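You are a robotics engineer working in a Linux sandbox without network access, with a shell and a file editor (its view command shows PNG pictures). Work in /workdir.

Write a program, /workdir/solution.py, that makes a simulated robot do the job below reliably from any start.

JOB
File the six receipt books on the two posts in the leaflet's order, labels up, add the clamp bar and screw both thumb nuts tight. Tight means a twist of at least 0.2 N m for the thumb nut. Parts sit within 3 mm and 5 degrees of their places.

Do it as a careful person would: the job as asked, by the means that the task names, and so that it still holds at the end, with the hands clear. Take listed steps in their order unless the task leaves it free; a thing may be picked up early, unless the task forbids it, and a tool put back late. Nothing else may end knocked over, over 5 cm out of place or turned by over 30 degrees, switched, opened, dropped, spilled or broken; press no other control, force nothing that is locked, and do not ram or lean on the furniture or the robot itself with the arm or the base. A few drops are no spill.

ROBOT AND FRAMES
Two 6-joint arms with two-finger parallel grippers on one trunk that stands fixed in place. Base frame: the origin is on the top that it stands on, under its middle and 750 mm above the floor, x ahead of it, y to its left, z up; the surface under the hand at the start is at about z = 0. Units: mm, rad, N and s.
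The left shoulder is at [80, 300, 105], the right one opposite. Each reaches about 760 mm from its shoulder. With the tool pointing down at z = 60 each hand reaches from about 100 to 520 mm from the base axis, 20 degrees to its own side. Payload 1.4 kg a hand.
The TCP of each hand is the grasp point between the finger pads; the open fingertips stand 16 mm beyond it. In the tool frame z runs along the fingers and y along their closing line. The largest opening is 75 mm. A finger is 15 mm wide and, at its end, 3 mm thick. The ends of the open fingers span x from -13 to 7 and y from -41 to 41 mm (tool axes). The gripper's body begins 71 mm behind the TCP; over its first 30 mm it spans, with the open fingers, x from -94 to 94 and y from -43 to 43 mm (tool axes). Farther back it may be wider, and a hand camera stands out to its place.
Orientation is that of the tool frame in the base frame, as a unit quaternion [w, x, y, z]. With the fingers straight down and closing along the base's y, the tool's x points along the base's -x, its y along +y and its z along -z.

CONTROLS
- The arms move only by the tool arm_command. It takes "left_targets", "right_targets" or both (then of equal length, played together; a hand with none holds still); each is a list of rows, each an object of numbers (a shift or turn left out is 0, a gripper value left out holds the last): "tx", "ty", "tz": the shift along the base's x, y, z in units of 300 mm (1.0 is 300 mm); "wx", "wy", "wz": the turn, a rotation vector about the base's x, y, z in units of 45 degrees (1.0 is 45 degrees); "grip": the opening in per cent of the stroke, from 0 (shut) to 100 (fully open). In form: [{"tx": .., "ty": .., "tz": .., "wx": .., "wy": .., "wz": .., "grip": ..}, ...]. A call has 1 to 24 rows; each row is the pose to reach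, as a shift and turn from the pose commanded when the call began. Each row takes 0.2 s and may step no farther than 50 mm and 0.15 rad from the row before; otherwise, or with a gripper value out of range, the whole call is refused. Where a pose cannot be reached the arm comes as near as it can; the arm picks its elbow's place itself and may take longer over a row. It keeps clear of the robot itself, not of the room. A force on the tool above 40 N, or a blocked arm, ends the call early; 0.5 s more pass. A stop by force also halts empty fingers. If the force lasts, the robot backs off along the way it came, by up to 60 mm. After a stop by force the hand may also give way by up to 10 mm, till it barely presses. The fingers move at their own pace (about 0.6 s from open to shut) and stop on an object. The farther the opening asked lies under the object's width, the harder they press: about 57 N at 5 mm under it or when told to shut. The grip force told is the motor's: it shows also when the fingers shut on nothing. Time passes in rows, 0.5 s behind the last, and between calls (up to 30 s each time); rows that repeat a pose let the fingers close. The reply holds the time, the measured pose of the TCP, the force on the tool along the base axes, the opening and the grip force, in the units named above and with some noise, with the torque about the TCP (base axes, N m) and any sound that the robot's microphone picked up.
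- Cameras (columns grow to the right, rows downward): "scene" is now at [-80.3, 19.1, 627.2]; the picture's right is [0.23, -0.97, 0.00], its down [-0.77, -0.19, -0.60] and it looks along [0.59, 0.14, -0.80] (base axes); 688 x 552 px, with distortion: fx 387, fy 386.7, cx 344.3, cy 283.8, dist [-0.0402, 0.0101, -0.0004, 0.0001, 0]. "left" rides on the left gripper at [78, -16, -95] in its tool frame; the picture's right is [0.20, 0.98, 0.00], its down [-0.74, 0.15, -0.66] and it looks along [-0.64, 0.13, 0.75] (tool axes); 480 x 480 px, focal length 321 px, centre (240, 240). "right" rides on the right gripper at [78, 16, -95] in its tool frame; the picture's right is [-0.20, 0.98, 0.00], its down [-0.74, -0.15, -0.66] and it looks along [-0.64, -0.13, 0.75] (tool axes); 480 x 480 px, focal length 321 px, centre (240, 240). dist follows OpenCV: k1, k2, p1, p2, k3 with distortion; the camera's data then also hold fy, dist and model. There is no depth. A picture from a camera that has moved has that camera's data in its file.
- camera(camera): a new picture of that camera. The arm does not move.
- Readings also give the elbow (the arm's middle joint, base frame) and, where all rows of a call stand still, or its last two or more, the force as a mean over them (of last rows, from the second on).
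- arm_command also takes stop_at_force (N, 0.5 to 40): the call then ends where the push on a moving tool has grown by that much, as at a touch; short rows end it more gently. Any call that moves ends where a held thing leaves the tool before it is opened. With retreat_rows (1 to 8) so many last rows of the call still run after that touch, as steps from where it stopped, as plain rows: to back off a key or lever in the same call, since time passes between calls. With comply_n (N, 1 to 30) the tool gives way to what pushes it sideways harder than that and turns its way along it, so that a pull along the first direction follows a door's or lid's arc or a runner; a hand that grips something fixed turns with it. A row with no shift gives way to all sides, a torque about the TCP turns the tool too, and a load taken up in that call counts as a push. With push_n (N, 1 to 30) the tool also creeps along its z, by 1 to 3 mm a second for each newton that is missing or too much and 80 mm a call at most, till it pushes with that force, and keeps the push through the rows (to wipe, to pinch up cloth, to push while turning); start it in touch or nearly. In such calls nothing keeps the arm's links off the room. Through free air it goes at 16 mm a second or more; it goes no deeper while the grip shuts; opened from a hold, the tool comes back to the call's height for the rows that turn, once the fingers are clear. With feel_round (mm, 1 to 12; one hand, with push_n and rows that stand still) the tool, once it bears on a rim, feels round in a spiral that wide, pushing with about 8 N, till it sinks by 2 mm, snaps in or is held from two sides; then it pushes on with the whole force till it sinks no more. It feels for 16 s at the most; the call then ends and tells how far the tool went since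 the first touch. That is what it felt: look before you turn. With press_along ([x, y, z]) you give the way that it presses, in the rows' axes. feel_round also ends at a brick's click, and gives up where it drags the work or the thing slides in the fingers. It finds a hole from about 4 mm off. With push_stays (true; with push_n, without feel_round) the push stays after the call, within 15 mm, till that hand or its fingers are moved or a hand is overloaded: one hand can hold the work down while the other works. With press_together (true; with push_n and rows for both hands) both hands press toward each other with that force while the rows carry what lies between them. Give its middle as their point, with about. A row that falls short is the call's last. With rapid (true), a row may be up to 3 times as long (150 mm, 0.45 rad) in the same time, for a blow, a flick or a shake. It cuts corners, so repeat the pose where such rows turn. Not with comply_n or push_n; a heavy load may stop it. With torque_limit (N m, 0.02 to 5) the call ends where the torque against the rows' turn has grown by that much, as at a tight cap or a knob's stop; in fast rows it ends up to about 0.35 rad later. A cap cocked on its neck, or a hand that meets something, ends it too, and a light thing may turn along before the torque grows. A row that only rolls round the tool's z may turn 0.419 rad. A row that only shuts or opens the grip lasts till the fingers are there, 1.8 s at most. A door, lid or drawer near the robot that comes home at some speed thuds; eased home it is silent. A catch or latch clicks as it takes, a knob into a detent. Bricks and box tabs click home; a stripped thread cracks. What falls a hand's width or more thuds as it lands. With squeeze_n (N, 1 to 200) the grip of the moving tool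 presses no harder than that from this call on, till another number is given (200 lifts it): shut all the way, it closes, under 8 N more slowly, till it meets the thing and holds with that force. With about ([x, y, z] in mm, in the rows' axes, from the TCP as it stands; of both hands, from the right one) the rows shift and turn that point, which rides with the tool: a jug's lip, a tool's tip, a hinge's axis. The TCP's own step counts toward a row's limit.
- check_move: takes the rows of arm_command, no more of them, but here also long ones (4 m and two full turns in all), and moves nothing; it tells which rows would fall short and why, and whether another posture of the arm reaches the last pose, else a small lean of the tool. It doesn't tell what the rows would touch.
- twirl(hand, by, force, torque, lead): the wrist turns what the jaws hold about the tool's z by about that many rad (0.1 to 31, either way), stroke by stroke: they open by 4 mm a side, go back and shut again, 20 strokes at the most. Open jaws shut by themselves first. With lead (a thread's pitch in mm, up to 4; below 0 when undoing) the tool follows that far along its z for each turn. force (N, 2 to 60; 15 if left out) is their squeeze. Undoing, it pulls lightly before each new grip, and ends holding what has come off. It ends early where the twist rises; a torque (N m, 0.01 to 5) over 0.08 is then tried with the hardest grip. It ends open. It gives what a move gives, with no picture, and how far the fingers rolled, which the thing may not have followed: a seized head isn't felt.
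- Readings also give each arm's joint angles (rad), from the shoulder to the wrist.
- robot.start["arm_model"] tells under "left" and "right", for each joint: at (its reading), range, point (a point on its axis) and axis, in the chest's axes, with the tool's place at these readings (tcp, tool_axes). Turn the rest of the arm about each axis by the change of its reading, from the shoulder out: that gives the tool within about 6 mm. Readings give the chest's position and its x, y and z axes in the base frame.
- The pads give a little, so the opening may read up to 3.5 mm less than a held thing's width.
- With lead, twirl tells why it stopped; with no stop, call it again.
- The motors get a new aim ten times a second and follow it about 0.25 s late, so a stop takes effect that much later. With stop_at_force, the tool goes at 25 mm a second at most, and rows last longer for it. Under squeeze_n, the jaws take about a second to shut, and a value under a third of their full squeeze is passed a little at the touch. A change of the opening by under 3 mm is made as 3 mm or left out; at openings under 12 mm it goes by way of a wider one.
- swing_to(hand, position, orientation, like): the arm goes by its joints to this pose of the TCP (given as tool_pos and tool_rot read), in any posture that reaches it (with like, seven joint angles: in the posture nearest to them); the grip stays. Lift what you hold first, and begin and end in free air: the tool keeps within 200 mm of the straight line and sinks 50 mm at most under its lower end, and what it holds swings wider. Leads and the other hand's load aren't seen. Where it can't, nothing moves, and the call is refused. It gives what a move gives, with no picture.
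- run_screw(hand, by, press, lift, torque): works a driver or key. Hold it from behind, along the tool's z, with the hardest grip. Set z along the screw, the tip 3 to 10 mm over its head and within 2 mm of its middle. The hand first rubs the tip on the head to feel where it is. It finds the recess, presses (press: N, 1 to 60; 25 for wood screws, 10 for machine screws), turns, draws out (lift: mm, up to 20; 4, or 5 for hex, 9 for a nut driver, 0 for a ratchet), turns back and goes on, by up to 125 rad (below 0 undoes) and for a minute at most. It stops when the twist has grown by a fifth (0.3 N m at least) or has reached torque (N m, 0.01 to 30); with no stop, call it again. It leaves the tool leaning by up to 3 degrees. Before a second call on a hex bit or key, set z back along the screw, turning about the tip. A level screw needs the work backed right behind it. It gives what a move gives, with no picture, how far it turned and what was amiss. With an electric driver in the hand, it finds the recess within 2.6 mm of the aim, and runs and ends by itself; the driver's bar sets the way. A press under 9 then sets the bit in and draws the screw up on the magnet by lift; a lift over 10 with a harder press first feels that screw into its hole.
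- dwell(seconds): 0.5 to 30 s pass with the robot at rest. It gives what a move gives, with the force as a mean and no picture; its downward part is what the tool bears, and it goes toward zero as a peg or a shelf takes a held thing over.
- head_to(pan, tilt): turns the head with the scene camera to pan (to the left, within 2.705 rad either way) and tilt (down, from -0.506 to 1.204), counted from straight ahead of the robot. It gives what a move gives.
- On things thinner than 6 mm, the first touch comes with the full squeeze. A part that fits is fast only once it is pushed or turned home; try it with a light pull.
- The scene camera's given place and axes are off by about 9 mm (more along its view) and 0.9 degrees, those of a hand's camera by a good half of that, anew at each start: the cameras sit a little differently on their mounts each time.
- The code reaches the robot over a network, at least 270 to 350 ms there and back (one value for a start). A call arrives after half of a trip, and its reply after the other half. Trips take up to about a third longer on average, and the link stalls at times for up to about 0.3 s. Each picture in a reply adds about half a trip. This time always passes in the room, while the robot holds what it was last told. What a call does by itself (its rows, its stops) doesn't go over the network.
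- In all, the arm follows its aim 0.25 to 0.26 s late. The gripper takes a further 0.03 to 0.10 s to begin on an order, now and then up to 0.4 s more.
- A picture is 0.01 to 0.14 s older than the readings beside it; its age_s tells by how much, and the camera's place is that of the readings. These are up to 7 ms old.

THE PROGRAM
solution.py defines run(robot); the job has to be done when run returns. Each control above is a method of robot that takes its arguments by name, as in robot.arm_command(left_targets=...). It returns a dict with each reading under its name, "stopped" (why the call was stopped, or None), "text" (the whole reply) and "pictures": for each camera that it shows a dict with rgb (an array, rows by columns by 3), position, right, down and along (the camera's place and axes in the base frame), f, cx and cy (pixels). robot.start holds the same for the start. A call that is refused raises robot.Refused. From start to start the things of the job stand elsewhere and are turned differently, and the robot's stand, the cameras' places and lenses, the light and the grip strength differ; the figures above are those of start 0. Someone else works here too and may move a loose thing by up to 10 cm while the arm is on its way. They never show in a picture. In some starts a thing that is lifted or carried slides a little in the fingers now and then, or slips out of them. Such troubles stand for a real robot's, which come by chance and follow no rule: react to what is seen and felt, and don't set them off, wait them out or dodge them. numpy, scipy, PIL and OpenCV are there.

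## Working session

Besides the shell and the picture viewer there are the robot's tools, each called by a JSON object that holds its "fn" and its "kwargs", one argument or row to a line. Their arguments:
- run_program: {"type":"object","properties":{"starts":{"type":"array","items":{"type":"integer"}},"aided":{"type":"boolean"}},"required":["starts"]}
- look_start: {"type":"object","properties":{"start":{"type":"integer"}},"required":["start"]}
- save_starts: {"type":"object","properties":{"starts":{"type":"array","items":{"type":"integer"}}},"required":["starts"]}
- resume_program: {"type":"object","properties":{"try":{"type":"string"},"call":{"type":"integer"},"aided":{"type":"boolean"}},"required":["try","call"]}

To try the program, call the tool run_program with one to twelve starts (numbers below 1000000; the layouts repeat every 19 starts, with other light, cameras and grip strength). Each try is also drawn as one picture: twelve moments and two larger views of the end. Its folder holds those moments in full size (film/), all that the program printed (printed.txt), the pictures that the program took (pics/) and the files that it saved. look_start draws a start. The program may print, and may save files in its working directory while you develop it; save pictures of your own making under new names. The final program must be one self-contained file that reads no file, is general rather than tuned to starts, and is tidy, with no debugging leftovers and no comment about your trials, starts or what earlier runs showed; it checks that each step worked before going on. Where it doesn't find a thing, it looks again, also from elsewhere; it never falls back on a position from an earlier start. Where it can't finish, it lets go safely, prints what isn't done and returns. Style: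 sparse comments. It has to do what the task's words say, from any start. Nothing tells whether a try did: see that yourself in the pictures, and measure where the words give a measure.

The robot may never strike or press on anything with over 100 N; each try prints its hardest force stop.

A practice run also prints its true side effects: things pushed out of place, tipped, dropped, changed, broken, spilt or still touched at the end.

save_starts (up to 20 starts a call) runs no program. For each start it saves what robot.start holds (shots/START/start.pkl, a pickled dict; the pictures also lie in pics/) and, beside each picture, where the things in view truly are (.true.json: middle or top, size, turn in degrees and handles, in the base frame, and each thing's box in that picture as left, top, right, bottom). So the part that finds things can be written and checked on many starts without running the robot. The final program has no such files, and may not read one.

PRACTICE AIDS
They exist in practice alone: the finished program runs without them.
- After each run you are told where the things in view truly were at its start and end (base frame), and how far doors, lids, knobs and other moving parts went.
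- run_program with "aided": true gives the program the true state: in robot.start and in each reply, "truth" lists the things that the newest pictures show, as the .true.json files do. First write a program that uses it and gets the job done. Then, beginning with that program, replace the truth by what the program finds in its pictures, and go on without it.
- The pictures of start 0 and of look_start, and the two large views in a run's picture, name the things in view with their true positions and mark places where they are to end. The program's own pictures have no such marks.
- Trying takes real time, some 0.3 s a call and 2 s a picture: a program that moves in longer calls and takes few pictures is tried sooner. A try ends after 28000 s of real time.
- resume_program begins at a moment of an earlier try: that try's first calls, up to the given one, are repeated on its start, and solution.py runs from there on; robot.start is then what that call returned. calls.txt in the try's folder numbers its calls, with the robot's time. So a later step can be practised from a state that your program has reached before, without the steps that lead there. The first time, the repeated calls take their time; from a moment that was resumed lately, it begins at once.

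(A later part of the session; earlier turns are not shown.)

{"fn": "run_program", "kwargs": {
  "starts": [114,121,125,131],
  "aided": true
}}

```text
start 114: the program ran to its end; ended at 375 s after 154 calls; force stops 0; side effects: none; picture: runs/022_start114/film.png
truly, at the start (base frame, mm): post file base middle [280.0, 114.0, 51.0], turned -8.0 degrees; january receipt book middle [274.0, -149.0, 14.0], turned -95.0 degrees; february receipt book middle [367.0, 340.0, 14.0], turned -94.0 degrees; march receipt book middle [175.0, 306.0, 14.0], turned 102.0 degrees; april receipt book middle [190.0, -138.0, 14.0], turned -98.0 degrees; may receipt book middle [283.0, 343.0, 14.0], turned -89.0 degrees; june receipt book middle [357.0, -159.0, 14.0], turned -99.0 degrees; clamp bar middle [452.0, 255.0, 17.0], turned -69.0 degrees; thumb nut middle [337.0, -266.0, 10.0], turned -176.0 degrees; thumb nut middle [435.0, -197.0, 16.0], turned -151.0 degrees; left receipt board middle [301.0, 343.0, 4.0], turned -92.0 degrees; ballpoint pen middle [271.0, -320.0, 4.0], turned -172.0 degrees; right receipt board middle [292.0, -151.0, 4.0], turned -97.0 degrees; tape roll middle [655.0, 385.0, 24.0], turned 180.0 degrees; file cover middle [519.0, -591.0, 44.0], turned to -0.0 degrees (shut 0.0, open 178.0); lever arch file middle [520.0, -590.0, 23.0], turned 138.0 degrees
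truly, at the end (base frame, mm): post file base middle [280.0, 114.0, 51.0], turned -8.0 degrees; january receipt book middle [279.0, 112.0, 22.0], turned -8.0 degrees; february receipt book middle [280.0, 112.0, 34.0], turned -8.0 degrees; march receipt book middle [175.0, 306.0, 14.0], turned 102.0 degrees; april receipt book middle [190.0, -138.0, 14.0], turned -98.0 degrees; may receipt book middle [283.0, 343.0, 14.0], turned -89.0 degrees; june receipt book middle [357.0, -159.0, 14.0], turned -99.0 degrees; clamp bar middle [452.0, 255.0, 17.0], turned -69.0 degrees; thumb nut middle [337.0, -266.0, 10.0], turned -176.0 degrees; thumb nut middle [435.0, -197.0, 16.0], turned -151.0 degrees; left receipt board middle [301.0, 343.0, 4.0], turned -92.0 degrees; ballpoint pen middle [271.0, -320.0, 4.0], turned -172.0 degrees; file cover middle [426.0, -666.0, 119.0], turned to -0.0 degrees (shut 0.0, open 178.0); lever arch file middle [425.0, -665.0, 83.0], turned -144.0 degrees; file cover middle [519.0, -591.0, 44.0], turned to -0.0 degrees (shut 0.0, open 178.0); right receipt board middle [292.0, -151.0, 4.0], turned -97.0 degrees
truly, parts that move: file cover turns from 0 (shut) to 178 (open) degrees: -0 at the start, -0 to -0 on the way, -0 at the end; file cover turns from 0 (shut) to 178 (open) degrees: -0 at the start, -0 to -0 on the way, -0 at the end; file cover turns from 0 (shut) to 178 (open) degrees: -0 at the start, -0 to -0 on the way, -0 at the end
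Stopped - March book: out of reach. Not done: March book, April book, May book, June book, clamp bar, first thumb nut, second thumb nut

start 121: the program ran to its end; ended at 1905 s after 727 calls; force stops 0; side effects: none; picture: runs/022_start121/film.png
truly, at the start (base frame, mm): post file base middle [438.0, -21.0, 51.0], turned 176.0 degrees; january receipt book middle [362.0, -282.0, 14.0], turned -94.0 degrees; february receipt book middle [411.0, 181.0, 14.0], turned -113.0 degrees; march receipt book middle [254.0, 242.0, 14.0], turned -110.0 degrees; april receipt book middle [277.0, -272.0, 14.0], turned -97.0 degrees; may receipt book middle [332.0, 211.0, 14.0], turned -108.0 degrees; june receipt book middle [444.0, -291.0, 14.0], turned -98.0 degrees; clamp bar middle [513.0, 130.0, 8.0], turned -109.0 degrees; thumb nut middle [511.0, -263.0, 16.0], turned -96.0 degrees; thumb nut middle [503.0, -332.0, 16.0], turned -96.0 degrees; right receipt board middle [379.0, -284.0, 4.0], turned -96.0 degrees; left receipt board middle [349.0, 205.0, 4.0], turned -111.0 degrees; ballpoint pen middle [321.0, -470.0, 4.0], turned -172.0 degrees; tape roll middle [705.0, 235.0, 24.0], turned 180.0 degrees; receipt file leaflet middle [740.0, -45.0, 133.0], turned -90.0 degrees
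truly, at the end (base frame, mm): post file base middle [439.0, -21.0, 51.0], turned 175.0 degrees; january receipt book middle [438.0, -19.0, 22.0], turned 175.0 degrees; february receipt book middle [439.0, -18.0, 34.0], turned 175.0 degrees; march receipt book middle [439.0, -19.0, 46.0], turned 175.0 degrees; april receipt book middle [439.0, -18.0, 58.0], turned 175.0 degrees; may receipt book middle [439.0, -19.0, 70.0], turned 175.0 degrees; june receipt book middle [438.0, -18.0, 82.0], turned 176.0 degrees; clamp bar middle [437.0, -35.0, 98.0], turned 175.0 degrees; thumb nut middle [477.0, -38.0, 99.0], turned -136.0 degrees; thumb nut middle [411.0, -14.0, 99.0], turned -16.0 degrees; ballpoint pen middle [321.0, -470.0, 4.0], turned -172.0 degrees; right receipt board middle [379.0, -284.0, 4.0], turned -96.0 degrees; left receipt board middle [349.0, 205.0, 4.0], turned -111.0 degrees; visitor chair middle [90.0, -416.0, -359.0], turned 90.0 degrees
truly, parts that move: file cover turns from 0 (shut) to 178 (open) degrees: -0 at the start, -0 to -0 on the way, -0 at the end; file cover turns from 0 (shut) to 178 (open) degrees: -0 at the start, -0 to -0 on the way, -0 at the end; file cover turns from 0 (shut) to 178 (open) degrees: -0 at the start, -0 to -0 on the way, -0 at the end
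Stopped - second thumb nut: no hand can take it. Not done: second thumb nut

start 125: the program ran to its end; ended at 638 s after 305 calls; force stops 0; side effects: none; picture: runs/022_start125/film.png
truly, at the start (base frame, mm): post file base middle [383.0, 172.0, 51.0], turned -91.0 degrees; january receipt book middle [309.0, -111.0, 14.0], turned -89.0 degrees; february receipt book middle [414.0, 401.0, 14.0], turned -89.0 degrees; march receipt book middle [211.0, 343.0, 14.0], turned 178.0 degrees; april receipt book middle [224.0, -110.0, 14.0], turned -92.0 degrees; may receipt book middle [495.0, 384.0, 14.0], turned -92.0 degrees; june receipt book middle [392.0, -112.0, 14.0], turned -93.0 degrees; clamp bar middle [371.0, 278.0, 8.0], turned -1.0 degrees; thumb nut middle [455.0, -189.0, 16.0], turned 88.0 degrees; thumb nut middle [463.0, -85.0, 16.0], turned 103.0 degrees; ballpoint pen middle [321.0, -270.0, 4.0], turned -172.0 degrees; left receipt board middle [348.0, 398.0, 4.0], turned -87.0 degrees; right receipt board middle [327.0, -112.0, 4.0], turned -91.0 degrees; file cover middle [569.0, -541.0, 44.0], turned to -0.0 degrees (shut 0.0, open 178.0); lever arch file middle [570.0, -540.0, 23.0], turned 138.0 degrees; file cover middle [476.0, -616.0, 119.0], turned to -0.0 degrees (shut 0.0, open 178.0)
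truly, at the end (base frame, mm): post file base middle [383.0, 172.0, 51.0], turned -91.0 degrees; january receipt book middle [382.0, 172.0, 22.0], turned -91.0 degrees; february receipt book middle [381.0, 171.0, 34.0], turned -92.0 degrees; march receipt book middle [209.0, 335.0, 14.0], turned 178.0 degrees; april receipt book middle [224.0, -110.0, 14.0], turned -92.0 degrees; may receipt book middle [494.0, 384.0, 14.0], turned -92.0 degrees; june receipt book middle [392.0, -112.0, 14.0], turned -93.0 degrees; clamp bar middle [371.0, 278.0, 8.0], turned -1.0 degrees; thumb nut middle [455.0, -189.0, 16.0], turned 88.0 degrees; thumb nut middle [463.0, -85.0, 16.0], turned 103.0 degrees; left receipt board middle [347.0, 399.0, 4.0], turned -87.0 degrees; ballpoint pen middle [321.0, -270.0, 4.0], turned -172.0 degrees; file cover middle [476.0, -616.0, 119.0], turned to -0.0 degrees (shut 0.0, open 178.0); lever arch file middle [475.0, -615.0, 83.0], turned -144.0 degrees; file cover middle [569.0, -541.0, 44.0], turned to -0.0 degrees (shut 0.0, open 178.0)
truly, parts that move: file cover turns from 0 (shut) to 178 (open) degrees: -0 at the start, -0 to -0 on the way, -0 at the end; file cover turns from 0 (shut) to 178 (open) degrees: -0 at the start, -0 to -0 on the way, -0 at the end; file cover turns from 0 (shut) to 178 (open) degrees: -0 at the start, -0 to -0 on the way, -0 at the end
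Stopped - March book: the fingers missed it. Not done: March book, April book, May book, June book, clamp bar, first thumb nut, second thumb nut

start 131: the program ran to its end; ended at 2566 s after 938 calls; force stops 0; side effects: none; picture: runs/022_start131/film.png
truly, at the start (base frame, mm): post file base middle [366.0, 180.0, 51.0], turned -162.0 degrees; january receipt book middle [343.0, -120.0, 14.0], turned -88.0 degrees; february receipt book middle [416.0, 384.0, 14.0], turned -97.0 degrees; march receipt book middle [243.0, 350.0, 14.0], turned -93.0 degrees; april receipt book middle [258.0, -120.0, 14.0], turned -91.0 degrees; may receipt book middle [333.0, 392.0, 14.0], turned -92.0 degrees; june receipt book middle [435.0, -179.0, 14.0], turned 102.0 degrees; clamp bar middle [480.0, 378.0, 18.0], turned -95.0 degrees; thumb nut middle [523.0, -78.0, 12.0], turned -94.0 degrees; thumb nut middle [482.0, -12.0, 9.0], turned -9.0 degrees; ballpoint pen middle [321.0, -270.0, 4.0], turned -172.0 degrees; left receipt board middle [351.0, 391.0, 4.0], turned -95.0 degrees; right receipt board middle [360.0, -120.0, 4.0], turned -90.0 degrees; file cover middle [569.0, -541.0, 44.0], turned to -0.0 degrees (shut 0.0, open 178.0); lever arch file middle [570.0, -540.0, 23.0], turned 138.0 degrees; file cover middle [476.0, -616.0, 119.0], turned to -0.0 degrees (shut 0.0, open 178.0)
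truly, at the end (base frame, mm): post file base middle [368.0, 179.0, 51.0], turned -162.0 degrees; january receipt book middle [366.0, 181.0, 22.0], turned -162.0 degrees; february receipt book middle [367.0, 182.0, 34.0], turned -162.0 degrees; march receipt book middle [367.0, 181.0, 46.0], turned -162.0 degrees; april receipt book middle [367.0, 181.0, 58.0], turned -162.0 degrees; may receipt book middle [367.0, 181.0, 70.0], turned -162.0 degrees; june receipt book middle [367.0, 182.0, 81.0], turned -162.0 degrees; clamp bar middle [372.0, 165.0, 97.0], turned -162.0 degrees; thumb nut middle [245.0, 61.0, 8.0], turned -24.0 degrees; thumb nut middle [410.0, 178.0, 99.0], turned -5.0 degrees; left receipt board middle [351.0, 391.0, 4.0], turned -95.0 degrees; ballpoint pen middle [321.0, -270.0, 4.0], turned -172.0 degrees; file cover middle [476.0, -616.0, 119.0], turned to -0.0 degrees (shut 0.0, open 178.0); lever arch file middle [475.0, -615.0, 83.0], turned -144.0 degrees; file cover middle [569.0, -541.0, 44.0], turned to -0.0 degrees (shut 0.0, open 178.0); lever arch file middle [570.0, -540.0, 23.0], turned 138.0 degrees
truly, parts that move: file cover turns from 0 (shut) to 178 (open) degrees: -0 at the start, -0 to -0 on the way, -0 at the end; file cover turns from 0 (shut) to 178 (open) degrees: -0 at the start, -0 to -0 on the way, -0 at the end; file cover turns from 0 (shut) to 178 (open) degrees: -0 at the start, -0 to -0 on the way, -0 at the end
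Stopped - second thumb nut: it does not go onto the posts. Not done: second thumb nut
```

```bash
cd /workdir; ls runs/022_start114; cat runs/022_start114/debug.txt | cut -c1-200
```

```text
calls.txt
debug.txt
film
film.png
log.pkl
pics
printed.txt
solution.py
state_42.pkl
state_68.pkl
state_90.pkl
  42   91.0 sightings [('l', 'Feb'), ('l', 'May'), ('l', 'Feb'), ('l', 'Mar'), ('l', 'May'), ('l', 'Feb'), ('l', 'May'), ('l', 'Jan'), ('l', 'Apr'), ('l', 'Jan'), ('l', 'Apr'), ('l', 'Jun'), ('l', 'Ja
  42   91.0 sightings [('l', 'Feb'), ('l', 'May'), ('l', 'Feb'), ('l', 'Mar'), ('l', 'May'), ('l', 'Feb'), ('l', 'May'), ('l', 'Jan'), ('l', 'Apr'), ('l', 'Jan'), ('l', 'Apr'), ('l', 'Jan'), ('l', 'Ap
  42   91.0 CHECKPOINT 42 calibrated
  42   91.0 calib left [-0.35  1.7   0.96 -0.42 -1.19  0.47] [2.03 4.08 9.44] [-8.1  0.8 -0.5 -0.1  0.1  0.3]
  42   91.0 calib right [ 0.64  0.61  0.53  2.33  2.91 -1.33] [9.81 2.49 2.7 ] [ 3.6  4.1 -5.9  0.1 -0.1 -0.1]
  42   91.0 place base (279.2,114.6,-0.1) yaw -8.5 up [ 0.49 -0.19] True
  42   91.0 place January book (274.3,-151.9,8.6) yaw -95.1 up [0.13 0.14] True
  42   91.0 place February book (367.0,344.4,6.5) yaw -94.6 up [ 0.21 -0.12] True
  42   91.0 place March book (170.3,312.4,8.3) yaw 102.2 up [ 0.08 -0.01] True
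  42   91.0 place April book (190.0,-141.2,9.4) yaw -98.1 up [0.03 0.27] True
  42   91.0 place May book (283.4,348.1,7.8) yaw -89.6 up [ 0.01 -0.16] True
  42   91.0 place June book (356.7,-162.0,7.6) yaw -99.1 up [0.06 0.18] True
  42   91.0 place clamp bar (451.2,258.4,2.1) yaw 108.5 up [ 6.13 -1.05] False
  42   91.0 place first thumb nut (441.4,-200.2,6.9) yaw -94.7 up [-41.04   3.81] False
  42   91.0 place second thumb nut (334.0,-278.2,13.6) yaw -163.7 up [-16.09  54.94] False
  42   91.0 January book (274.3,-151.9,8.6) yaw -95.1 up [0.13 0.14] left 2.5 [-5.47  0.   19.37] [ 0.34  0.   -0.94] direct
  47  110.8    refit January book 0.98 227 [-0.7  0.3  0.3  0.1  0.5 -0.2]
  49  112.6    refit January book 0.97 226 [-1.6 -0.5 -0.6 -0.1 -0.  -0.1]
  52  118.7    at grasp [ 0.1 -0.   1.4  0.  -0.1 -0.1]
  53  120.8    opening 47.7 33.1
  55  122.5    hold 0.93 204 [-1.6  0.1 -0.8  0.4 -0.7 -0.1] 47.7 33.3
  55  122.5    shift [-65.13 -25.65   0.47]
  58  130.3    hold 0.91 204 [-0.   0.   0.  -0.1 -0.   0. ] 47.7 33.7
  58  130.3    base 0.93 17 [-1.  -1.4 -1.7 -0.1  0.  -0.1] [71.44 22.   32.8 ]
  60  138.6       at [ -0.    0.3 106.9  -0.3  -0.1  -0.1] [ 0.2 -0.4 -0.9]
  61  144.2       at [  0.3  -0.3 104.5  -0.1  -0.5  -0.3] [ 1.5 -0.2  4.2]
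  63  150.9       at [ 0.9  1.3 92.2  0.4  0.4  0.5] [ 0.1 -0.8  0.6]
  64  150.9    hold 0.92 204 [ 0.1 -0.1 -0.1  0.1  0.2 -0.1] 47.7 33.7
  64  150.9       at [ 0.5  1.1 92.   0.4  0.6  0.6] [ 0.1 -0.8  0.6]
  65  154.6    down [-2.   0.5  9.8  0.2  0.6  0.2] [0.2 2.5 1.1]
  68  158.7    seated 0.99 [-1.1  0.3  3.8  0.3  0.3 -0. ]
  68  158.7 CHECKPOINT 68 January book
  68  158.7 February book (367.0,344.4,6.5) yaw -94.6 up [ 0.21 -0.12] left 1.1 [ 0.  0. 19.] [ 0.  0. -1.] direct
  70  163.7    refit February book 0.99 213 [ 1.3  0.5 -1.   0.7 -0.4  0.2]
  72  165.8    refit February book 0.98 217 [-1.1 -0.5  0.2 -0.   0.5 -0. ]
  76  175.9    at grasp [-0.3 -0.1  0.1 -0.2 -0.1  0.2]
  77  178.0    opening 47.7 33.9
  79  179.7    hold 0.96 191 [-2.2  0.1  0.2  0.7  0.5  0.1] 47.7 34.2
  79  179.7    shift [ 20.03 -51.22   0.  ]
  82  189.4    hold 0.95 191 [ 0.   0.  -0.1 -0.1  0.  -0. ] 47.7 34.2
  82  189.4    base 0.87 170 [-0.2  1.5 -1.9  0.3  1.1  0.2] [0.16 0.19 0.33]
  84  197.5       at [  0.3  -0.  107.    0.1  -0.1  -0.2] [ 0.6 -0.8 -1.4]
  85  203.1       at [-0.2  0.1 97.5  0.2  0.1  0.2] [0.1 0.7 0.3]
  85  203.1       at [-0.2  0.1 97.5  0.2  0.1  0.2] [0.1 0.7 0.3]
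  86  203.1    hold 0.95 191 [ 0.  -0.   0.   0.1 -0.  -0. ] 47.7 34.3
  86  203.1       at [-0.5 -0.4 97.7  0.2  0.1  0.2] [0.1 0.7 0.3]
  87  206.8    down [-0.9  0.6  1.   0.2  0.1  0.2] [ 1.  -0.6  2. ]
  90  210.7    seated 1.0 [-0.3  0.   2.1  1.1  1.   0.1]
  90  210.7 CHECKPOINT 90 February book
 110  218.5 FAILED March book no hand can take it
 115  237.8 FAILED March book out of reach
 122  262.6 FAILED March book out of reach
 129  287.5 FAILED March book out of reach
 136  312.3 FAILED March book out of reach
 143  337.1 FAILED March book out of reach
 150  362.3 FAILED March book out of reach
 154  375.2 END
```

```bash
cd /workdir && sed -n '/March/,$p' runs/022_start125/debug.txt | grep -v '^ *[0-9]* *[0-9.]* place' | sed -n '/CHECKPOINT.*February/,$p' | cut -c1-200 | head -90
```

```text
 102  243.6 CHECKPOINT 102 February book
 104  243.6 March book (209.5,344.8,8.0) yaw 178.1 up [0.08 0.04] left 5.9 [ 9.22  0.   19.42] [ 0.17 -0.   -0.98] direct
 111  252.1    refit March book 0.99 228 [-0.2  0.9  0.2  0.2  1.4  0.2]
 113  254.3    refit March book 0.98 230 [-0.6 -0.3  0.1 -0.2 -0.2 -0. ]
 117  264.7    at grasp [-0.6 -0.   1.1  0.2 -0.2  0.5]
 118  266.2    opening 52.4 37.8
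 118  266.2 FAILED March book the fingers missed it
 131  294.8    examine March book [208.95 345.43  14.29] 
        0.93 (203.9,339.4,18.4) yaw 179.4 up [ 0.8  -1.37] 
        0.93 (203.9,339.4,18.4) yaw 179.4 up [ 0.8  -1.37] 
        0.93 (203.9,339.4,18.4) yaw 179.4 up [ 0.8  -1.37] 
        0.93 (203.9,339.4,18.4) yaw 179.4 up [ 0.8  -1.37]
 136  294.8 March book (203.9,339.4,18.4) yaw 179.4 up [ 0.8  -1.37] left 7.5 [ 6.53  0.   19.37] [ 0.34 -0.   -0.94] direct
 142  313.8    refit March book 1.0 240 [ 4.8  4.5 -9.7 -1.   0.6 -1.2]
 144  315.9    refit March book 0.99 235 [-0.4  0.5  0.2 -0.2 -0.1  0.3]
 147  322.6    at grasp [ 0.3 -0.2  0.3 -0.2  0.  -0.1]
 148  324.1    opening 52.7 37.2
 148  324.1 FAILED March book the fingers missed it
 161  352.5    examine March book [208.32 344.46  14.86] 
        0.93 (203.9,338.6,18.3) yaw 179.1 up [ 0.62 -1.34] 
        0.93 (203.9,338.6,18.3) yaw 179.1 up [ 0.63 -1.34] 
        0.93 (203.9,338.6,18.3) yaw 179.1 up [ 0.63 -1.33] 
        0.93 (203.9,338.6,18.3) yaw 179.1 up [ 0.63 -1.34]
 166  352.5 March book (203.9,338.6,18.3) yaw 179.1 up [ 0.62 -1.34] left 7.5 [ 6.53  0.   19.37] [ 0.34 -0.   -0.94] direct
 172  371.5    refit March book 1.0 236 [ 4.5  4.7 -9.6 -0.9  0.7 -1. ]
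 174  373.7    refit March book 0.98 236 [-0.4 -0.2  0.2 -0.2  0.1  0. ]
 177  381.0    at grasp [-0.1 -0.8  0.5 -0.2 -0.4  0.2]
 178  382.9    opening 52.9 34.7
 178  382.9 FAILED March book the fingers missed it
 191  411.6    examine March book [208.21 343.07  14.97] 
        0.91 (202.3,337.5,18.6) yaw 179.4 up [ 0.82 -1.25] 
        0.91 (202.3,337.5,18.6) yaw 179.4 up [ 0.83 -1.25] 
        0.91 (202.3,337.5,18.6) yaw 179.4 up [ 0.81 -1.25] 
        0.91 (202.3,337.5,18.6) yaw 179.4 up [ 0.82 -1.25]
 196  411.6 March book (202.3,337.5,18.6) yaw 179.4 up [ 0.82 -1.25] left 7.5 [ 6.53  0.   19.37] [ 0.34 -0.   -0.94] direct
 202  430.4    refit March book 0.99 238 [ 5.7  4.6 -9.9 -1.2  0.7 -1.3]
 204  432.6    refit March book 1.0 235 [-0.2  0.3  0.4  0.2 -0.2  0.1]
 208  442.6    at grasp [ 0.6 -0.2  0.4 -0.2 -0.1  0.1]
 209  444.7    opening 52.7 34.0
 209  444.7 FAILED March book the fingers missed it
 222  473.2    examine March book [207.97 342.3   15.14] 
        0.93 (203.4,336.4,18.7) yaw 179.2 up [ 0.83 -1.37] 
        0.93 (203.4,336.4,18.7) yaw 179.2 up [ 0.83 -1.38] 
        0.93 (203.4,336.4,18.7) yaw 179.2 up [ 0.84 -1.37] 
        0.93 (203.4,336.4,18.7) yaw 179.2 up [ 0.84 -1.38]
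 227  473.2 March book (203.4,336.4,18.7) yaw 179.2 up [ 0.83 -1.37] left 7.5 [ 6.53  0.   19.37] [ 0.34 -0.   -0.94] direct
 232  491.0    refit March book 1.0 238 [  4.7   4.5 -10.   -1.2   0.7  -1.3]
 234  493.2    refit March book 0.99 235 [-0.5  0.3  0.4 -0.1 -0.2  0.1]
 238  503.5    at grasp [ 1.2  0.3  0.4  0.2 -0.3 -0.3]
 239  505.5    opening 52.7 34.2
 239  505.5 FAILED March book the fingers missed it
 252  534.1    examine March book [207.69 341.2   15.02] 
        0.93 (203.0,334.5,18.8) yaw 179.2 up [ 0.74 -1.4 ] 
        0.93 (203.0,334.4,18.8) yaw 179.2 up [ 0.75 -1.39] 
        0.93 (203.0,334.5,18.8) yaw 179.2 up [ 0.74 -1.4 ] 
        0.93 (203.0,334.4,18.8) yaw 179.2 up [ 0.74 -1.39]
 257  534.1 March book (203.0,334.5,18.8) yaw 179.2 up [ 0.74 -1.4 ] left 7.5 [ 6.53  0.   19.37] [ 0.34 -0.   -0.94] direct
 262  552.0    refit March book 0.99 238 [  4.7   4.9 -10.1  -1.2   0.7  -1.1]
 264  554.1    refit March book 0.98 232 [-0.2 -0.1  0.2 -0.1 -0.1  0.1]
 268  564.5    at grasp [ 0.5 -0.   0.   0.2 -0.3  0.2]
 269  566.3    opening 52.7 38.7
 269  566.3 FAILED March book the fingers missed it
 282  594.7    examine March book [207.57 339.3   14.81] 
        0.94 (202.1,332.9,18.6) yaw 179.2 up [ 0.71 -1.41] 
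        0.94 (202.1,332.9,18.6) yaw 179.2 up [ 0.71 -1.41] 
        0.94 (202.1,332.9,18.6) yaw 179.2 up [ 0.71 -1.41] 
        0.94 (202.1,332.9,18.6) yaw 179.2 up [ 0.71 -1.41]
 287  594.7 March book (202.1,332.9,18.6) yaw 179.2 up [ 0.71 -1.41] left 7.5 [ 6.53  0.   19.37] [ 0.34 -0.   -0.94] direct
 292  612.5    refit March book 1.0 241 [  5.4   4.8 -10.   -1.2   0.8  -1.1]
 294  614.7    refit March book 0.98 240 [-0.5  0.   0.2  0.1 -0.2 -0.1]
 298  625.3    at grasp [ 1.4 -0.3  0.4 -0.1 -0.4  0.2]
 299  627.5    opening 52.7 34.1
 299  627.5 FAILED March book the fingers missed it
 305  638.3 END
```

```bash
cd /workdir && sed -n '/CHECKPOINT.*June/,$p' runs/022_start121/debug.txt | grep -v '       at \[' | awk '/stroke/{n++; if(n%4!=1 && $0 !~ /torque/) next} {print}' | cut -c1-170 | head -150
```

```text
 214  518.9 CHECKPOINT 214 June book
 222  538.5    examine clamp bar [470.91  92.6   19.91] 
        0.81 (505.1,133.0,6.9) yaw 72.4 up [ 54.05 -16.96] 
        0.81 (505.0,132.9,7.2) yaw 72.4 up [ 54.06 -16.97] 
        0.75 (504.2,132.7,11.8) yaw 71.6 up [ 50.93 -16.96] 
        0.48 (409.8,25.9,15.2) yaw -3.5 up [ -3.46 -57.18]
 225  548.1 clamp bar (505.1,133.0,6.9) yaw 72.4 up [ 54.05 -16.96] left 7.1 [-32.    15.39  -5.82] [ 0.   -0.95  0.31] RELAY
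 228  556.3    refit clamp bar 0.87 106 [  6.1  13.6 -18.4  -1.2  -8.5  -0.9]
 230  558.4    refit clamp bar 0.71 100 [-3.1 -7.6 13.8  3.3  8.1  1.6]
 234  568.7    at grasp [-7.4  3.7 -7.5  1.3  2.1 -0.1]
 235  570.2    opening 3.1 51.5
 237  571.9    hold 0.98 43 [ 6.1  0.6  9.6 -0.6  4.   0.3] 2.8 51.7
 241  583.1    laid (220.0,7.8,8.8) yaw -3.4 up [ -0.11 -37.31] [ 0.2 -0.4 -1.9 -0.1 -0.1 -0.1] [ 0.4 -0.6  1.9]
 250  604.6    examine clamp bar [220.19  -0.44  12.  ] 
        0.32 (205.2,21.1,14.9) yaw -3.2 up [ -3.02 -56.2 ] 
        0.32 (212.0,7.4,8.5) yaw -0.8 up [2.4  1.94] 
        0.30 (367.3,11.8,10.0) yaw -96.6 up [-56.52   7.55] 
        0.30 (205.2,22.2,8.8) yaw -0.8 up [ -2.09 -54.09]
 257  623.5    examine clamp bar [220.25   7.35  12.  ] 
        0.51 (252.1,-39.9,1.1) yaw -1.8 up [-0.53 -0.21] 
        0.50 (252.1,-39.9,1.1) yaw -1.8 up [-0.53 -0.19] 
        0.49 (252.1,-46.0,0.5) yaw -2.1 up [-0.36  0.29] 
        0.49 (252.2,-45.9,0.3) yaw -2.1 up [-0.42 -0.15]
 257  623.5 clamp bar (252.1,-39.9,1.1) yaw -1.8 up [-0.53 -0.21] right 3.8 [-8.    0.   24.86] [ 0.5   0.   -0.87] direct
 261  637.9    refit clamp bar 0.74 131 [ 4.3 -3.4  0.2  0.5  0.1  0.2]
 263  639.7    refit clamp bar 0.73 128 [ 1.5 -0.3 -1.2  0.1 -0.3  0.3]
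 267  649.6    at grasp [-0.4  1.   0.3 -0.1 -0.1  0.2]
 268  651.0    opening 12.4 35.6
 270  652.6    hold 0.74 66 [ 1.1 -0.6 -1.8 -1.2  0.2  0.7] 12.4 35.7
 270  652.6    shift [-10.99 -16.71   0.  ]
 273  661.2    hold 0.69 66 [-0.  -0.   0.3 -0.2  0.   0. ] 12.4 36.5
 273  661.2    base 0.83 36 [ 3.8  0.8  3.2  0.1  0.3 -1. ] [7.33 1.24 3.1 ]
 280  702.2    FELT None
 281  702.2    hold 0.74 64 [ 0.8 -0.2 -1.4  1.4  5.3 -1. ] 12.4 35.2
 282  704.1    down [-2.4 -3.4 10.5 -1.4  1.   0.2] [-3.8  0.7 17.9]
 285  706.5    seated 0.31 [-2.4 -1.8 -4.4 -0.4  0.2 -0.8]
 285  706.5 FAILED clamp bar it does not sit
 295  728.8    examine clamp bar [436.41 -34.7   88.  ] 
        0.64 (435.5,-37.5,91.6) yaw 177.4 up [2.12 0.36] 
        0.64 (437.0,-35.2,88.6) yaw 176.3 up [0.25 1.18] 
        0.63 (437.0,-35.2,88.6) yaw 176.2 up [0.24 1.23] 
        0.63 (437.0,-35.2,88.6) yaw 176.2 up [0.25 1.26]
 295  728.8 CHECKPOINT 295 clamp bar
 299  738.2    examine first thumb nut [ 514.37 -263.46   14.  ] 
        0.86 (512.1,-261.2,8.4) yaw 0.5 up [ 1.55 -0.13] 
        0.86 (512.2,-261.2,8.3) yaw -6.6 up [ 1.6  -0.06] 
        0.86 (512.2,-261.1,8.3) yaw -6.2 up [ 1.55 -0.09] 
        0.74 (512.0,-259.4,8.3) yaw -74.7 up [-4.38  4.45]
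 299  738.2 first thumb nut (512.1,-261.2,8.4) yaw 0.5 up [ 1.55 -0.13] right 3.0 [-9.4   0.   21.24] [ 0.59  0.   -0.81] direct
 301  742.2    refit first thumb nut 0.9 73 [ 1.2 -0.5 -0.8 -0.5 -0.6  0. ]
 303  743.9    refit first thumb nut 0.65 76 [-0.4 -0.4  0.1  0.  -0.  -0. ]
 307  753.5    at grasp [ 0.2 -0.   1.3 -0.1 -0.  -0.1]
 308  754.9    opening 24.2 35.6
 310  756.5    hold 0.68 47 [-1.1  0.  -1.6 -0.1  0.4  0.1] 24.2 35.8
 310  756.5    shift [-19.94   1.52   0.  ]
 313  765.9    hold 0.68 47 [ 0.1  0.1 -0.  -0.2  0.1  0.1] 24.2 35.7
 313  765.9    base 0.9 29 [-0.7  0.1  1.5 -0.2  0.7 -0.1] [0.26 3.61 0.6 ]
 318  782.1    hold 0.85 47 [ 0.5 -0.1 -0.3  0.4  0.2 -0.3] 24.2 35.8
 319  783.8    nut down [-0.3 -1.4  2.3 -0.1 -0.3  0. ] [-1.4  0.7  0.3]
 320  787.1    nut turned (-38.9,13.1,97.5) yaw -134.4 up [0.16 0.17] [10.   3.9  3.8]
 323  789.5    seated 0.79 [-0.2 -1.7  4.1 -0.4 -0.2 -0. ]
 323  789.5 screw first thumb nut 6.2023809523809526 right [ 0.57  0.   -0.82] 105.0
 325  793.7    base 0.9 20 [ 0.5  3.3  1.2 -0.1 -0.4  0.3] [ 0.34 11.42  2.98]
 325  793.7    nut seen 0.78 [ 2.  -0.8  3.   0.3  1.3 -0. ]
 332  808.9       stroke 0 104.8 [ 0.7 -1.9  2.7] [-10.   -9.6   0.5] [0.04, 0.02, 0.07] 23.9 51.1 None
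 348  856.3       stroke 0 105.0 [ 1.1 -1.9  2.1] [ -8.8 -10.5   0. ] [0.07, 0.02, 0.07] 22.6 50.7 None
 356  886.4       stroke 0 105.0 [ 0.8 -2.   1.7] [-0.8 -1.6  2. ] [0.02, -0.03, 0.06] 23.6 50.9 None
 364  916.3       stroke 0 104.8 [ 1.5 -2.4  2.1] [-7.7 -7.9 -0.2] [-0.07, 0.04, 0.13] 24.2 50.8 None
 372  947.4       stroke 0 104.7 [ 0.9 -2.1  3.2] [ 1.9 -0.5  0.3] [-0.14, 0.16, 0.13] 24.2 51.2 None
 384  990.3       stroke 0 102.8 [ 1.2 -2.6  3.5] [ 0.  -0.9 -0.4] [-0.02, -0.04, 0.1] 22.6 50.8 stopped in row 14 (right hand): the torque grew by the amount asked; t
 390 1007.0       stroke 2 33.3 [0.2 0.5 1.5] [ 0.4 -0.3  0. ] [0.05, 0.24, 0.06] 22.6 51.1 stopped in row 13 (right hand): the torque grew by the amount asked; t
 396 1022.0       stroke 2 28.5 [ 0.7 -0.4  0.2] [4.8 2.5 0.1] [0.01, 0.18, 0.05] 23.9 50.9 stopped in row 12 (right hand): the torque grew by the amount asked; t
 397 1023.8       PROBE [0.02, 0.05, 0.07] [0.9, 1.1, 1.3]
 400 1026.6    base 0.76 20 [ 2.6  1.1 -1.4 -0.3  0.8 -0.4] [1.77 2.24 3.51]
 400 1026.6    nut seen 0.57 [-0.4 -0.2  0.   0.  -1.   0. ]
 400 1026.6 FAILED first thumb nut it is not on its post
 410 1049.2    examine first thumb nut [478.66 -33.31  92.  ] 
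        0.83 (477.4,-34.1,91.1) yaw 118.8 up [0.47 0.86] 
        0.81 (475.7,-37.5,93.5) yaw -5.5 up [ 2.   -1.05] 
        0.81 (476.5,-36.5,92.5) yaw 4.4 up [0.86 0.34] 
        0.81 (476.6,-36.5,92.5) yaw 180.0 up [0.87 0.34]
 410 1049.2 screw first thumb nut 6.21827737599075 right [ 0.57  0.   -0.82] 105.0
 412 1056.2    base 0.89 19 [-2.  -1.   1.1 -0.1 -0.5  0.3] [ 0.33 11.93  2.96]
 412 1056.2    nut seen 0.87 [ 2.  -0.9 -1.5  0.4  1.6 -0. ]
 419 1070.5       stroke 0 14.9 [-0.3  1.2 -2. ] [-6.6 -3.2 -0.9] [0.26, -0.12, -0.1] 22.6 51.1 stopped in row 3 (right hand): the torque grew by the amount asked; th
 425 1083.2       stroke 2 17.8 [-0.8  0.5  0.8] [-3.1 -1.   0.2] [0.22, -0.11, -0.04] 22.3 51.4 stopped in row 8 (right hand): the torque grew by the amount asked; th
 430 1093.2       stroke 2 18.9 [-0.4  0.8 -0.7] [-5.1 -2.6 -0.8] [0.14, 0.1, 0.0] 22.6 51.0 stopped in row 8 (right hand): the torque grew by the amount asked; th
 431 1095.0       PROBE [0.07, -0.05, 0.0] [-1.2, -0.8, -0.8]
 434 1097.8    base 0.96 19 [-1.  -0.4  1.2 -0.   0.4  0.3] [ 0.81 20.96  3.16]
 434 1097.8    nut seen 0.63 [ 0.5 -0.4 -0.8 -0.2  0.5  0. ]
 434 1097.8 CHECKPOINT 434 first thumb nut
 438 1106.5    examine second thumb nut [ 506.98 -333.5    14.  ] 
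        0.87 (504.5,-330.6,8.2) yaw -0.4 up [2.09 0.12] 
        0.87 (504.6,-330.7,8.1) yaw 7.5 up [1.92 0.2 ] 
        0.87 (504.5,-330.6,8.2) yaw -0.7 up [2.04 0.13] 
        0.51 (508.4,-338.3,10.9) yaw -148.4 up [-20.66  36.81]
 438 1106.5 second thumb nut (504.5,-330.6,8.2) yaw -0.4 up [2.09 0.12] right 1.7 [-5.47  0.   22.54] [ 0.34  0.   -0.94] direct
 440 1110.5    refit second thumb nut 0.88 68 [ 0.8 -1.2 -0.2 -0.2 -0.4  0. ]
 442 1112.3    refit second thumb nut 0.86 68 [-0.1 -0.1 -0.1  0.2 -0.2 -0. ]
 446 1121.8    at grasp [-0.1  0.3  1.1 -0.2 -0.3  0.1]
 447 1123.4    opening 24.2 40.1
 449 1125.0    hold 0.94 42 [ 0.2 -0.2 -2.5  0.7  1.6 -0.2] 24.2 40.7
 449 1125.0    shift [ 16.61 -11.15   0.  ]
 452 1133.6    hold 0.8 42 [ 0.7  0.3 -0.8 -0.5 -0.   0.2] 24.2 40.3
 452 1133.6    base 0.84 65 [ 0.7 -1.2  0.5  0.6  0.4 -0.1] [0.08 0.13 0.26]
 459 1173.2    FELT None
 460 1173.2    hold 0.73 46 [ 1.5  0.1 -0.4 -0.8  8.4  0.3] 24.2 39.7
 462 1175.6    hold 0.74 46 [ 0.1  0.1 -0.1  0.  -0.  -0. ] 24.2 39.2
 462 1175.6    shift [-19.95   1.4    0.  ]
 465 1181.2    hold 0.68 46 [ 0.2 -0.2 -0.1  0.3  0.2 -0.2] 24.2 39.0
 465 1181.2    base 0.68 47 [ 1.5  0.1 -0.6  0.4  0.3  0.1] [0.11 0.22 0.38]
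 472 1211.9    FELT stopped in row 2 (right hand): it sank and bears again, or is held from two sides; the commanded pose is now the measured one
 473 1211.9    hold 0.55 39 [-5.8  5.1  3.9  0.7 18.7 -0.7] 22.9 39.9
 473 1211.9 FAILED second thumb nut it slipped
 483 1237.7    laid (240.0,-60.0,0.0) yaw -0.1 up [ 0. -0.] [ 1.2  1.7  5.4 -0.1 -0.3 -0. ] [-1.6  0.3  8.1]
 485 1241.5 second thumb nut (241.3,-58.4,0.0) yaw -0.1 up [-0.  0.] right 1.7 [-5.47  0.   22.54] [ 0.34  0.   -0.94] direct
 487 1243.6    refit second thumb nut 0.91 68 [-4.2 -3.   1.3 -0.8  1.4  0. ]
 489 1245.2    refit second thumb nut 0.88 68 [-0.6  1.   0.5  0.4 -0.  -0. ]
 493 1255.3    at grasp [ 0.3 -0.5  0.9 -0.   0.1 -0.1]
 494 1256.9    opening 22.9 39.9
 496 1258.5    hold 0.89 40 [ 0.9 -0.  -2.4  0.1  1.2 -0. ] 22.6 40.2
 496 1258.5    shift [ 16.59 -11.17   0.  ]
 499 1266.8    hold 0.81 39 [ 0.6  0.3 -0.7 -0.6 -0.2  0.2] 22.6 40.1
 499 1266.8    base 0.85 62 [-1.2 -0.6  0.2  0.4  0.4 -0. ] [0.08 0.13 0.24]
 506 1307.0    FELT None
 507 1307.0    hold 0.71 40 [-0.4 -0.4  0.5  0.4  2.5 -0.2] 22.6 39.5
 509 1309.3    hold 0.7 40 [ 1.4  0.4 -1.6 -0.5  0.7  0.2] 22.6 39.8
 509 1309.3    shift [-19.95   1.39   0.  ]
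 512 1315.0    hold 0.74 41 [-1.4 -0.2  1.6  0.1 -0.7 -0.1] 22.6 40.0
 512 1315.0    base 0.78 62 [-0.2  0.6  0.3 -0.9  1.1  0.3] [0.1  0.13 0.26]
 519 1355.3    FELT None
 520 1355.3    hold 0.68 43 [ 1.   0.1 -1.  -0.3  3.7  0.1] 22.9 40.3
 522 1357.5    hold 0.7 43 [ 0.   0.  -0.  -0.3 -0.   0.1] 22.9 39.6
 522 1357.5    shift [-19.96   1.3    0.  ]
 525 1363.1    hold 0.66 43 [ 0.8 -0.2  3.2  0.4 -1.5 -0.1] 22.6 38.7
 525 1363.1    base 0.7 58 [ 0.7 -0.3 -0.1 -0.9  1.  -0.1] [0.11 0.16 0.25]
 532 1403.3    FELT None
 533 1403.3    hold 0.69 44 [ 0.7  0.2 -0.8 -0.3  3.2  0.2] 22.6 38.9
 535 1405.5    hold 0.69 44 [ 0.1  0.2 -0.2 -0.5 -0.   0.2] 22.6 38.5
 535 1405.5 FAILED second thumb nut it does not go onto the posts
 544 1429.4    laid (300.0,-120.0,0.0) yaw -0.3 up [ 0. -0.] [ 1.   0.9  1.2 -0.  -0.4  0.3] [-0.6  0.9  5.2]
 546 1431.9 second thumb nut (301.0,-119.1,0.0) yaw 0.1 up [-0.  0.] right 1.7 [-5.47  0.   22.54] [ 0.34  0.   -0.94] direct
 548 1433.9    refit second thumb nut 0.83 68 [ 1.8 -1.7 -0.  -0.2  1.   0. ]
 550 1435.6    refit second thumb nut 0.82 68 [-0.9  0.7  0.6 -0.2 -0.1  0. ]
 554 1445.2    at grasp [-0.  -0.4 -0.2  0.1 -0.2  0.1]
 555 1446.8    opening 22.6 40.2
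 557 1448.5    hold 0.85 39 [ 1.7  0.  -1.8  0.1  1.5 -0. ] 22.6 40.4
 557 1448.5    shift [ 16.62 -11.12   0.  ]
 560 1456.4    hold 0.79 40 [ 0.5  0.4 -0.5 -0.8 -0.2  0.3] 22.6 40.8
 560 1456.4    base 0.85 62 [-0.9  0.6  0.2 -0.8  0.7 -0.2] [0.08 0.12 0.21]
```

```bash
cd /workdir && grep -E 'FAILED|CHECKPOINT|FELT|RELAY' runs/022_start131/debug.txt | cut -c1-150; sed -n '/CHECKPOINT.*June/,/CHECKPOINT.*first thumb/p' runs/022_start131/debug.txt | grep -v '       at \[' | awk '/stroke/{n++; if(n%5!=1 && $0 !~ /torque/) next} {print}' | cut -c1-150 | head -90
```

```text
  42   86.4 CHECKPOINT 42 calibrated
  45   97.8 January book (343.1,-122.4,7.8) yaw -87.1 up [0.02 0.15] right 1.2 [ 0.  0. 19.] [ 0.  0. -1.] RELAY
  77  169.6 FAILED January book stopped in row 13 (left hand): the held thing left the tool; the commanded pose is now the measured one
 101  223.1 FAILED January book stopped in row 4 (left hand): the held thing left the tool; the commanded pose is now the measured one
 142  323.4 CHECKPOINT 142 January book
 164  371.4 CHECKPOINT 164 February book
 187  422.8 CHECKPOINT 187 March book
 189  427.8 April book (258.2,-123.4,8.4) yaw -90.1 up [-0.03  0.02] right 2.8 [-12.   0.  19.] [ 0.  0. -1.] RELAY
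 194  438.5 FAILED April book it is not where it was
 207  470.0 April book (351.0,-97.6,7.7) yaw -93.0 up [-0.32  0.92] right 2.8 [-12.   0.  19.] [ 0.  0. -1.] RELAY
 248  561.2 CHECKPOINT 248 April book
 271  611.8 CHECKPOINT 271 May book
 273  617.4 June book (431.5,-180.5,6.8) yaw 103.2 up [0.16 0.  ] right 1.2 [ 0.  0. 19.] [ 0.  0. -1.] RELAY
 305  689.6 FAILED June book stopped in row 4 (left hand): the held thing left the tool; the commanded pose is now the measured one
 338  761.0 CHECKPOINT 338 June book
 365  822.5 CHECKPOINT 365 clamp bar
 395  910.2    FELT stopped in row 2 (left hand): it sank and bears again, or is held from two sides; the commanded pose is now the measured one
 396  910.2 FAILED first thumb nut it slipped
 486 1190.3 CHECKPOINT 486 first thumb nut
 495 1216.7 second thumb nut (513.6,-77.0,8.9) yaw 86.2 up [57.17 -3.78] right 8.9 [-11.48   0.     6.82] [0.95 0.   0.31] RELAY
 541 1342.6    FELT None
 554 1390.4    FELT None
 567 1438.6    FELT None
 570 1440.8 FAILED second thumb nut it does not go onto the posts
 603 1534.0    FELT None
 616 1582.1    FELT None
 628 1626.6    FELT None
 631 1628.7 FAILED second thumb nut it does not go onto the posts
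 663 1718.6    FELT None
 675 1763.4    FELT None
 688 1811.9    FELT None
 691 1814.4 FAILED second thumb nut it does not go onto the posts
 722 1900.9    FELT None
 734 1946.1    FELT None
 747 1993.6    FELT None
 750 1995.7 FAILED second thumb nut it does not go onto the posts
 782 2085.7    FELT None
 795 2133.9    FELT None
 807 2178.4    FELT None
 810 2180.7 FAILED second thumb nut it does not go onto the posts
 842 2269.7    FELT None
 854 2314.6    FELT None
 865 2356.5    FELT None
 868 2359.0 FAILED second thumb nut it does not go onto the posts
 899 2446.3    FELT None
 912 2494.3    FELT None
 925 2542.0    FELT None
 928 2544.2 FAILED second thumb nut it does not go onto the posts
 338  761.0 CHECKPOINT 338 June book
 342  769.6    examine clamp bar [482.88 382.63  14.  ] 
        0.78 (479.9,378.2,7.7) yaw 85.0 up [-0.07 -0.45] 
        0.77 (479.9,378.2,7.7) yaw 85.0 up [-0.07 -0.47] 
        0.77 (479.9,378.2,7.8) yaw 85.0 up [-0.08 -0.42] 
        0.63 (486.5,376.1,30.9) yaw -93.6 up [-56.22   4.11]
 342  769.6 clamp bar (479.9,378.2,7.7) yaw 85.0 up [-0.07 -0.45] left 1.5 [-2.78  0.   25.09] [ 0.17  0.   -0.98] direct
 344  775.6    refit clamp bar 0.82 154 [-0.9  4.9 -2.4  0.8 -3.6 -0.3]
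 346  777.5    refit clamp bar 0.86 154 [-0.  -0.2 -0.1  0.2  1.   0. ]
 350  787.6    at grasp [-0.  -0.6 -0.2 -0.1 -0.2 -0.2]
 351  790.1    opening 12.4 33.1
 353  791.8    hold 0.81 75 [ 2.5  0.1 -0.7  2.7  0.2  0.3] 12.4 33.2
 353  791.8    shift [ 6.28 29.34  0.  ]
 356  801.2    hold 0.73 76 [ 0.2 -0.  -0.2 -0.6  0.2 -0.1] 12.4 33.2
 356  801.2    base 1.0 62 [ 0.9  0.2  1.2 -0.   0.5  0.2] [0.76 0.17 0.77]
 361  817.9    hold 0.74 76 [ 0.2  0.1 -0.2 -0.4  0.   0. ] 12.4 32.9
 362  820.1    down [-0.7 -0.4 -1.5 -0.2  0.3 -0.1] [ 3.7 -2.9  1.3]
 365  822.5    seated 0.75 [-2.5 -0.6 -4.   0.7  0.9 -0.3]
 365  822.5 CHECKPOINT 365 clamp bar
 371  840.6    examine first thumb nut [476.06 -12.05  14.  ] 
        0.87 (479.0,-13.6,-0.1) yaw -177.7 up [ 0.54 12.49] 
        0.87 (479.2,-13.3,-0.4) yaw -179.0 up [ 0.78 12.34] 
        0.85 (479.1,-13.5,-0.2) yaw 7.7 up [ 0.78 12.46] 
        0.85 (479.2,-13.4,-0.4) yaw 165.2 up [-0.32 12.37]
 371  840.6 first thumb nut (479.0,-13.6,-0.1) yaw -177.7 up [ 0.54 12.49] left 1.7 [ 5.47 -0.   22.54] [-0.34  0.   -0.94] direct
 376  857.9    refit first thumb nut 0.98 69 [ 0.  -3.4  3.6  1.1  0.2 -0.1]
 378  859.6    refit first thumb nut 0.91 68 [-0.1  0.5  0.1  0.4 -0.1  0. ]
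 382  870.1    at grasp [-0.8 -0.2 -1.3 -0.1  0.1 -0. ]
 383  872.2    opening 24.2 36.9
 385  873.9    hold 0.96 47 [ 8.6 -0.3 -0.9  0.5  1.4 -0.2] 24.2 37.4
 385  873.9    shift [  6.24 -19.     0.  ]
 388  883.4    hold 0.91 47 [ 0.7 -0.3 -0.9  0.8  0.3 -0.3] 23.9 36.6
 388  883.4    base 0.96 41 [ 2.5 -0.3 -1.9 -0.1 -0.3 -0.1] [0.54 0.29 0.63]
 395  910.2    FELT stopped in row 2 (left hand): it sank and bears again, or is held from two sides; the commanded pose is now the measured one
 396  910.2    hold 0.43 45 [-2.1  1.4  2.4 -6.4 -5.4  2.4] 22.5 32.7
 396  910.2 FAILED first thumb nut it slipped
 406  934.8    laid (240.0,60.0,0.0) yaw -179.8 up [0. 0.] [-0.   1.3  3.6  0.   0.2  0. ] [-2.5 -0.4 10.1]
 408  938.2 first thumb nut (239.9,61.3,0.0) yaw -179.7 up [ 0. -0.] left 1.5 [ 0.48 -2.74 22.76] [-0.03  0.17 -0.98] direct
 410  941.8    refit first thumb nut 0.92 68 [-15.   -0.6   1.1   0.4   0.    0. ]
 412  943.7    refit first thumb nut 0.93 68 [-1.2 -0.6  0.4  0.3  0.4  0. ]
 416  953.9    at grasp [ 0.  -0.   0.3  0.  -0.1 -0.1]
 417  956.0    opening 22.8 33.1
 419  957.7    hold 0.95 39 [ 4.8 -0.3 -2.1  0.6  3.  -0.1] 22.8 32.9
 419  957.7    shift [  6.21 -19.01   0.  ]
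 422  967.5    hold 0.94 39 [ 0.7  0.3  1.5 -0.9  0.8  0.2] 22.5 32.9
 422  967.5    base 1.0 40 [-3.3 -0.9  2.9 -0.1  0.5  0.1] [7.   1.66 8.59]
 426  980.5    hold 0.95 41 [ 0.4 -0.   1.6  0.1  3.2 -0. ] 22.5 32.3
 427  982.2    nut down [-0.3 -0.2 -0.8 -0.4  0.6 -0.2] [ 4.2 -0.6  1.1]
 428  985.5    nut turned (-40.2,11.9,93.6) yaw 30.4 up [0.16 0.14] [-2.3  1.4 -1.9]
 431  988.0    seated 0.86 [ 0.5 -0.2  2.7 -1.1 -1.   0. ]
 431  988.0 screw first thumb nut 3.1348221618940757 left [ 0.26  0.   -0.97] 135.0
 433  992.0    base 0.93 40 [ 0.8  1.1  0.2 -0.3  0.2 -0. ] [1.85 1.18 4.45]
 433  992.0    nut seen 0.82 [ 0.1 -0.2  4.  -0.2  0.1  0. ]
 439 1005.6       stroke 0 134.3 [ 0.9  1.4 -1.3] [ 5.8 -2.1  1.6] [-0.02, -0.14, 0.11] 22.5 54.9 None
 449 1050.7       stroke 0 134.3 [ 0.4  1.6 -0.5] [ 0.6 -0.4  1.4] [0.09, 0.24, 0.08] 22.3 54.9 None
 459 1097.5       stroke 0 134.6 [ 0.5  1.  -0.6] [-4.8  1.  -0.5] [0.01, 0.17, 0.07] 22.3 55.2 None
 469 1147.2       stroke 0 132.9 [ 0.5  0.3 -0.5] [-0.6  0.7 -0.2] [0.03, 0.39, 0.22] 22.3 54.9 None
 471 1155.7       stroke 0 59.7 [ 0.1 -0.7 -0.4] [ 0.8  1.  -0.7] [0.06, 0.09, -0.05] 22.5 55.2 stopped in row 9 (left hand): the torque grew by the a
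 476 1169.5       stroke 2 44.4 [ 1.6 -0.7 -1.3] [-1.5  1.6  0.2] [-0.17, -0.04, -0.04] 22.5 54.7 stopped in row 18 (left hand): the torque grew by th
 482 1185.5       stroke 2 32.1 [-0.1 -1.1 -0.7] [-2.   0.7  0.2] [-0.03, 0.02, -0.05] 22.3 55.2 stopped in row 14 (left hand): the torque grew by the
 483 1187.4       PROBE [-0.03, -0.01, 0.03] [-0.8, 1.2, 0.0]
 486 1190.3    base 1.0 33 [ 0.9 -1.2 -0.2 -0.2  0.3 -0.2] [14.42  1.57 23.27]
 486 1190.3    nut seen 0.84 [-0.1 -0.  -0.7 -0.5  0.2 -0. ]
 486 1190.3 CHECKPOINT 486 first thumb nut
```

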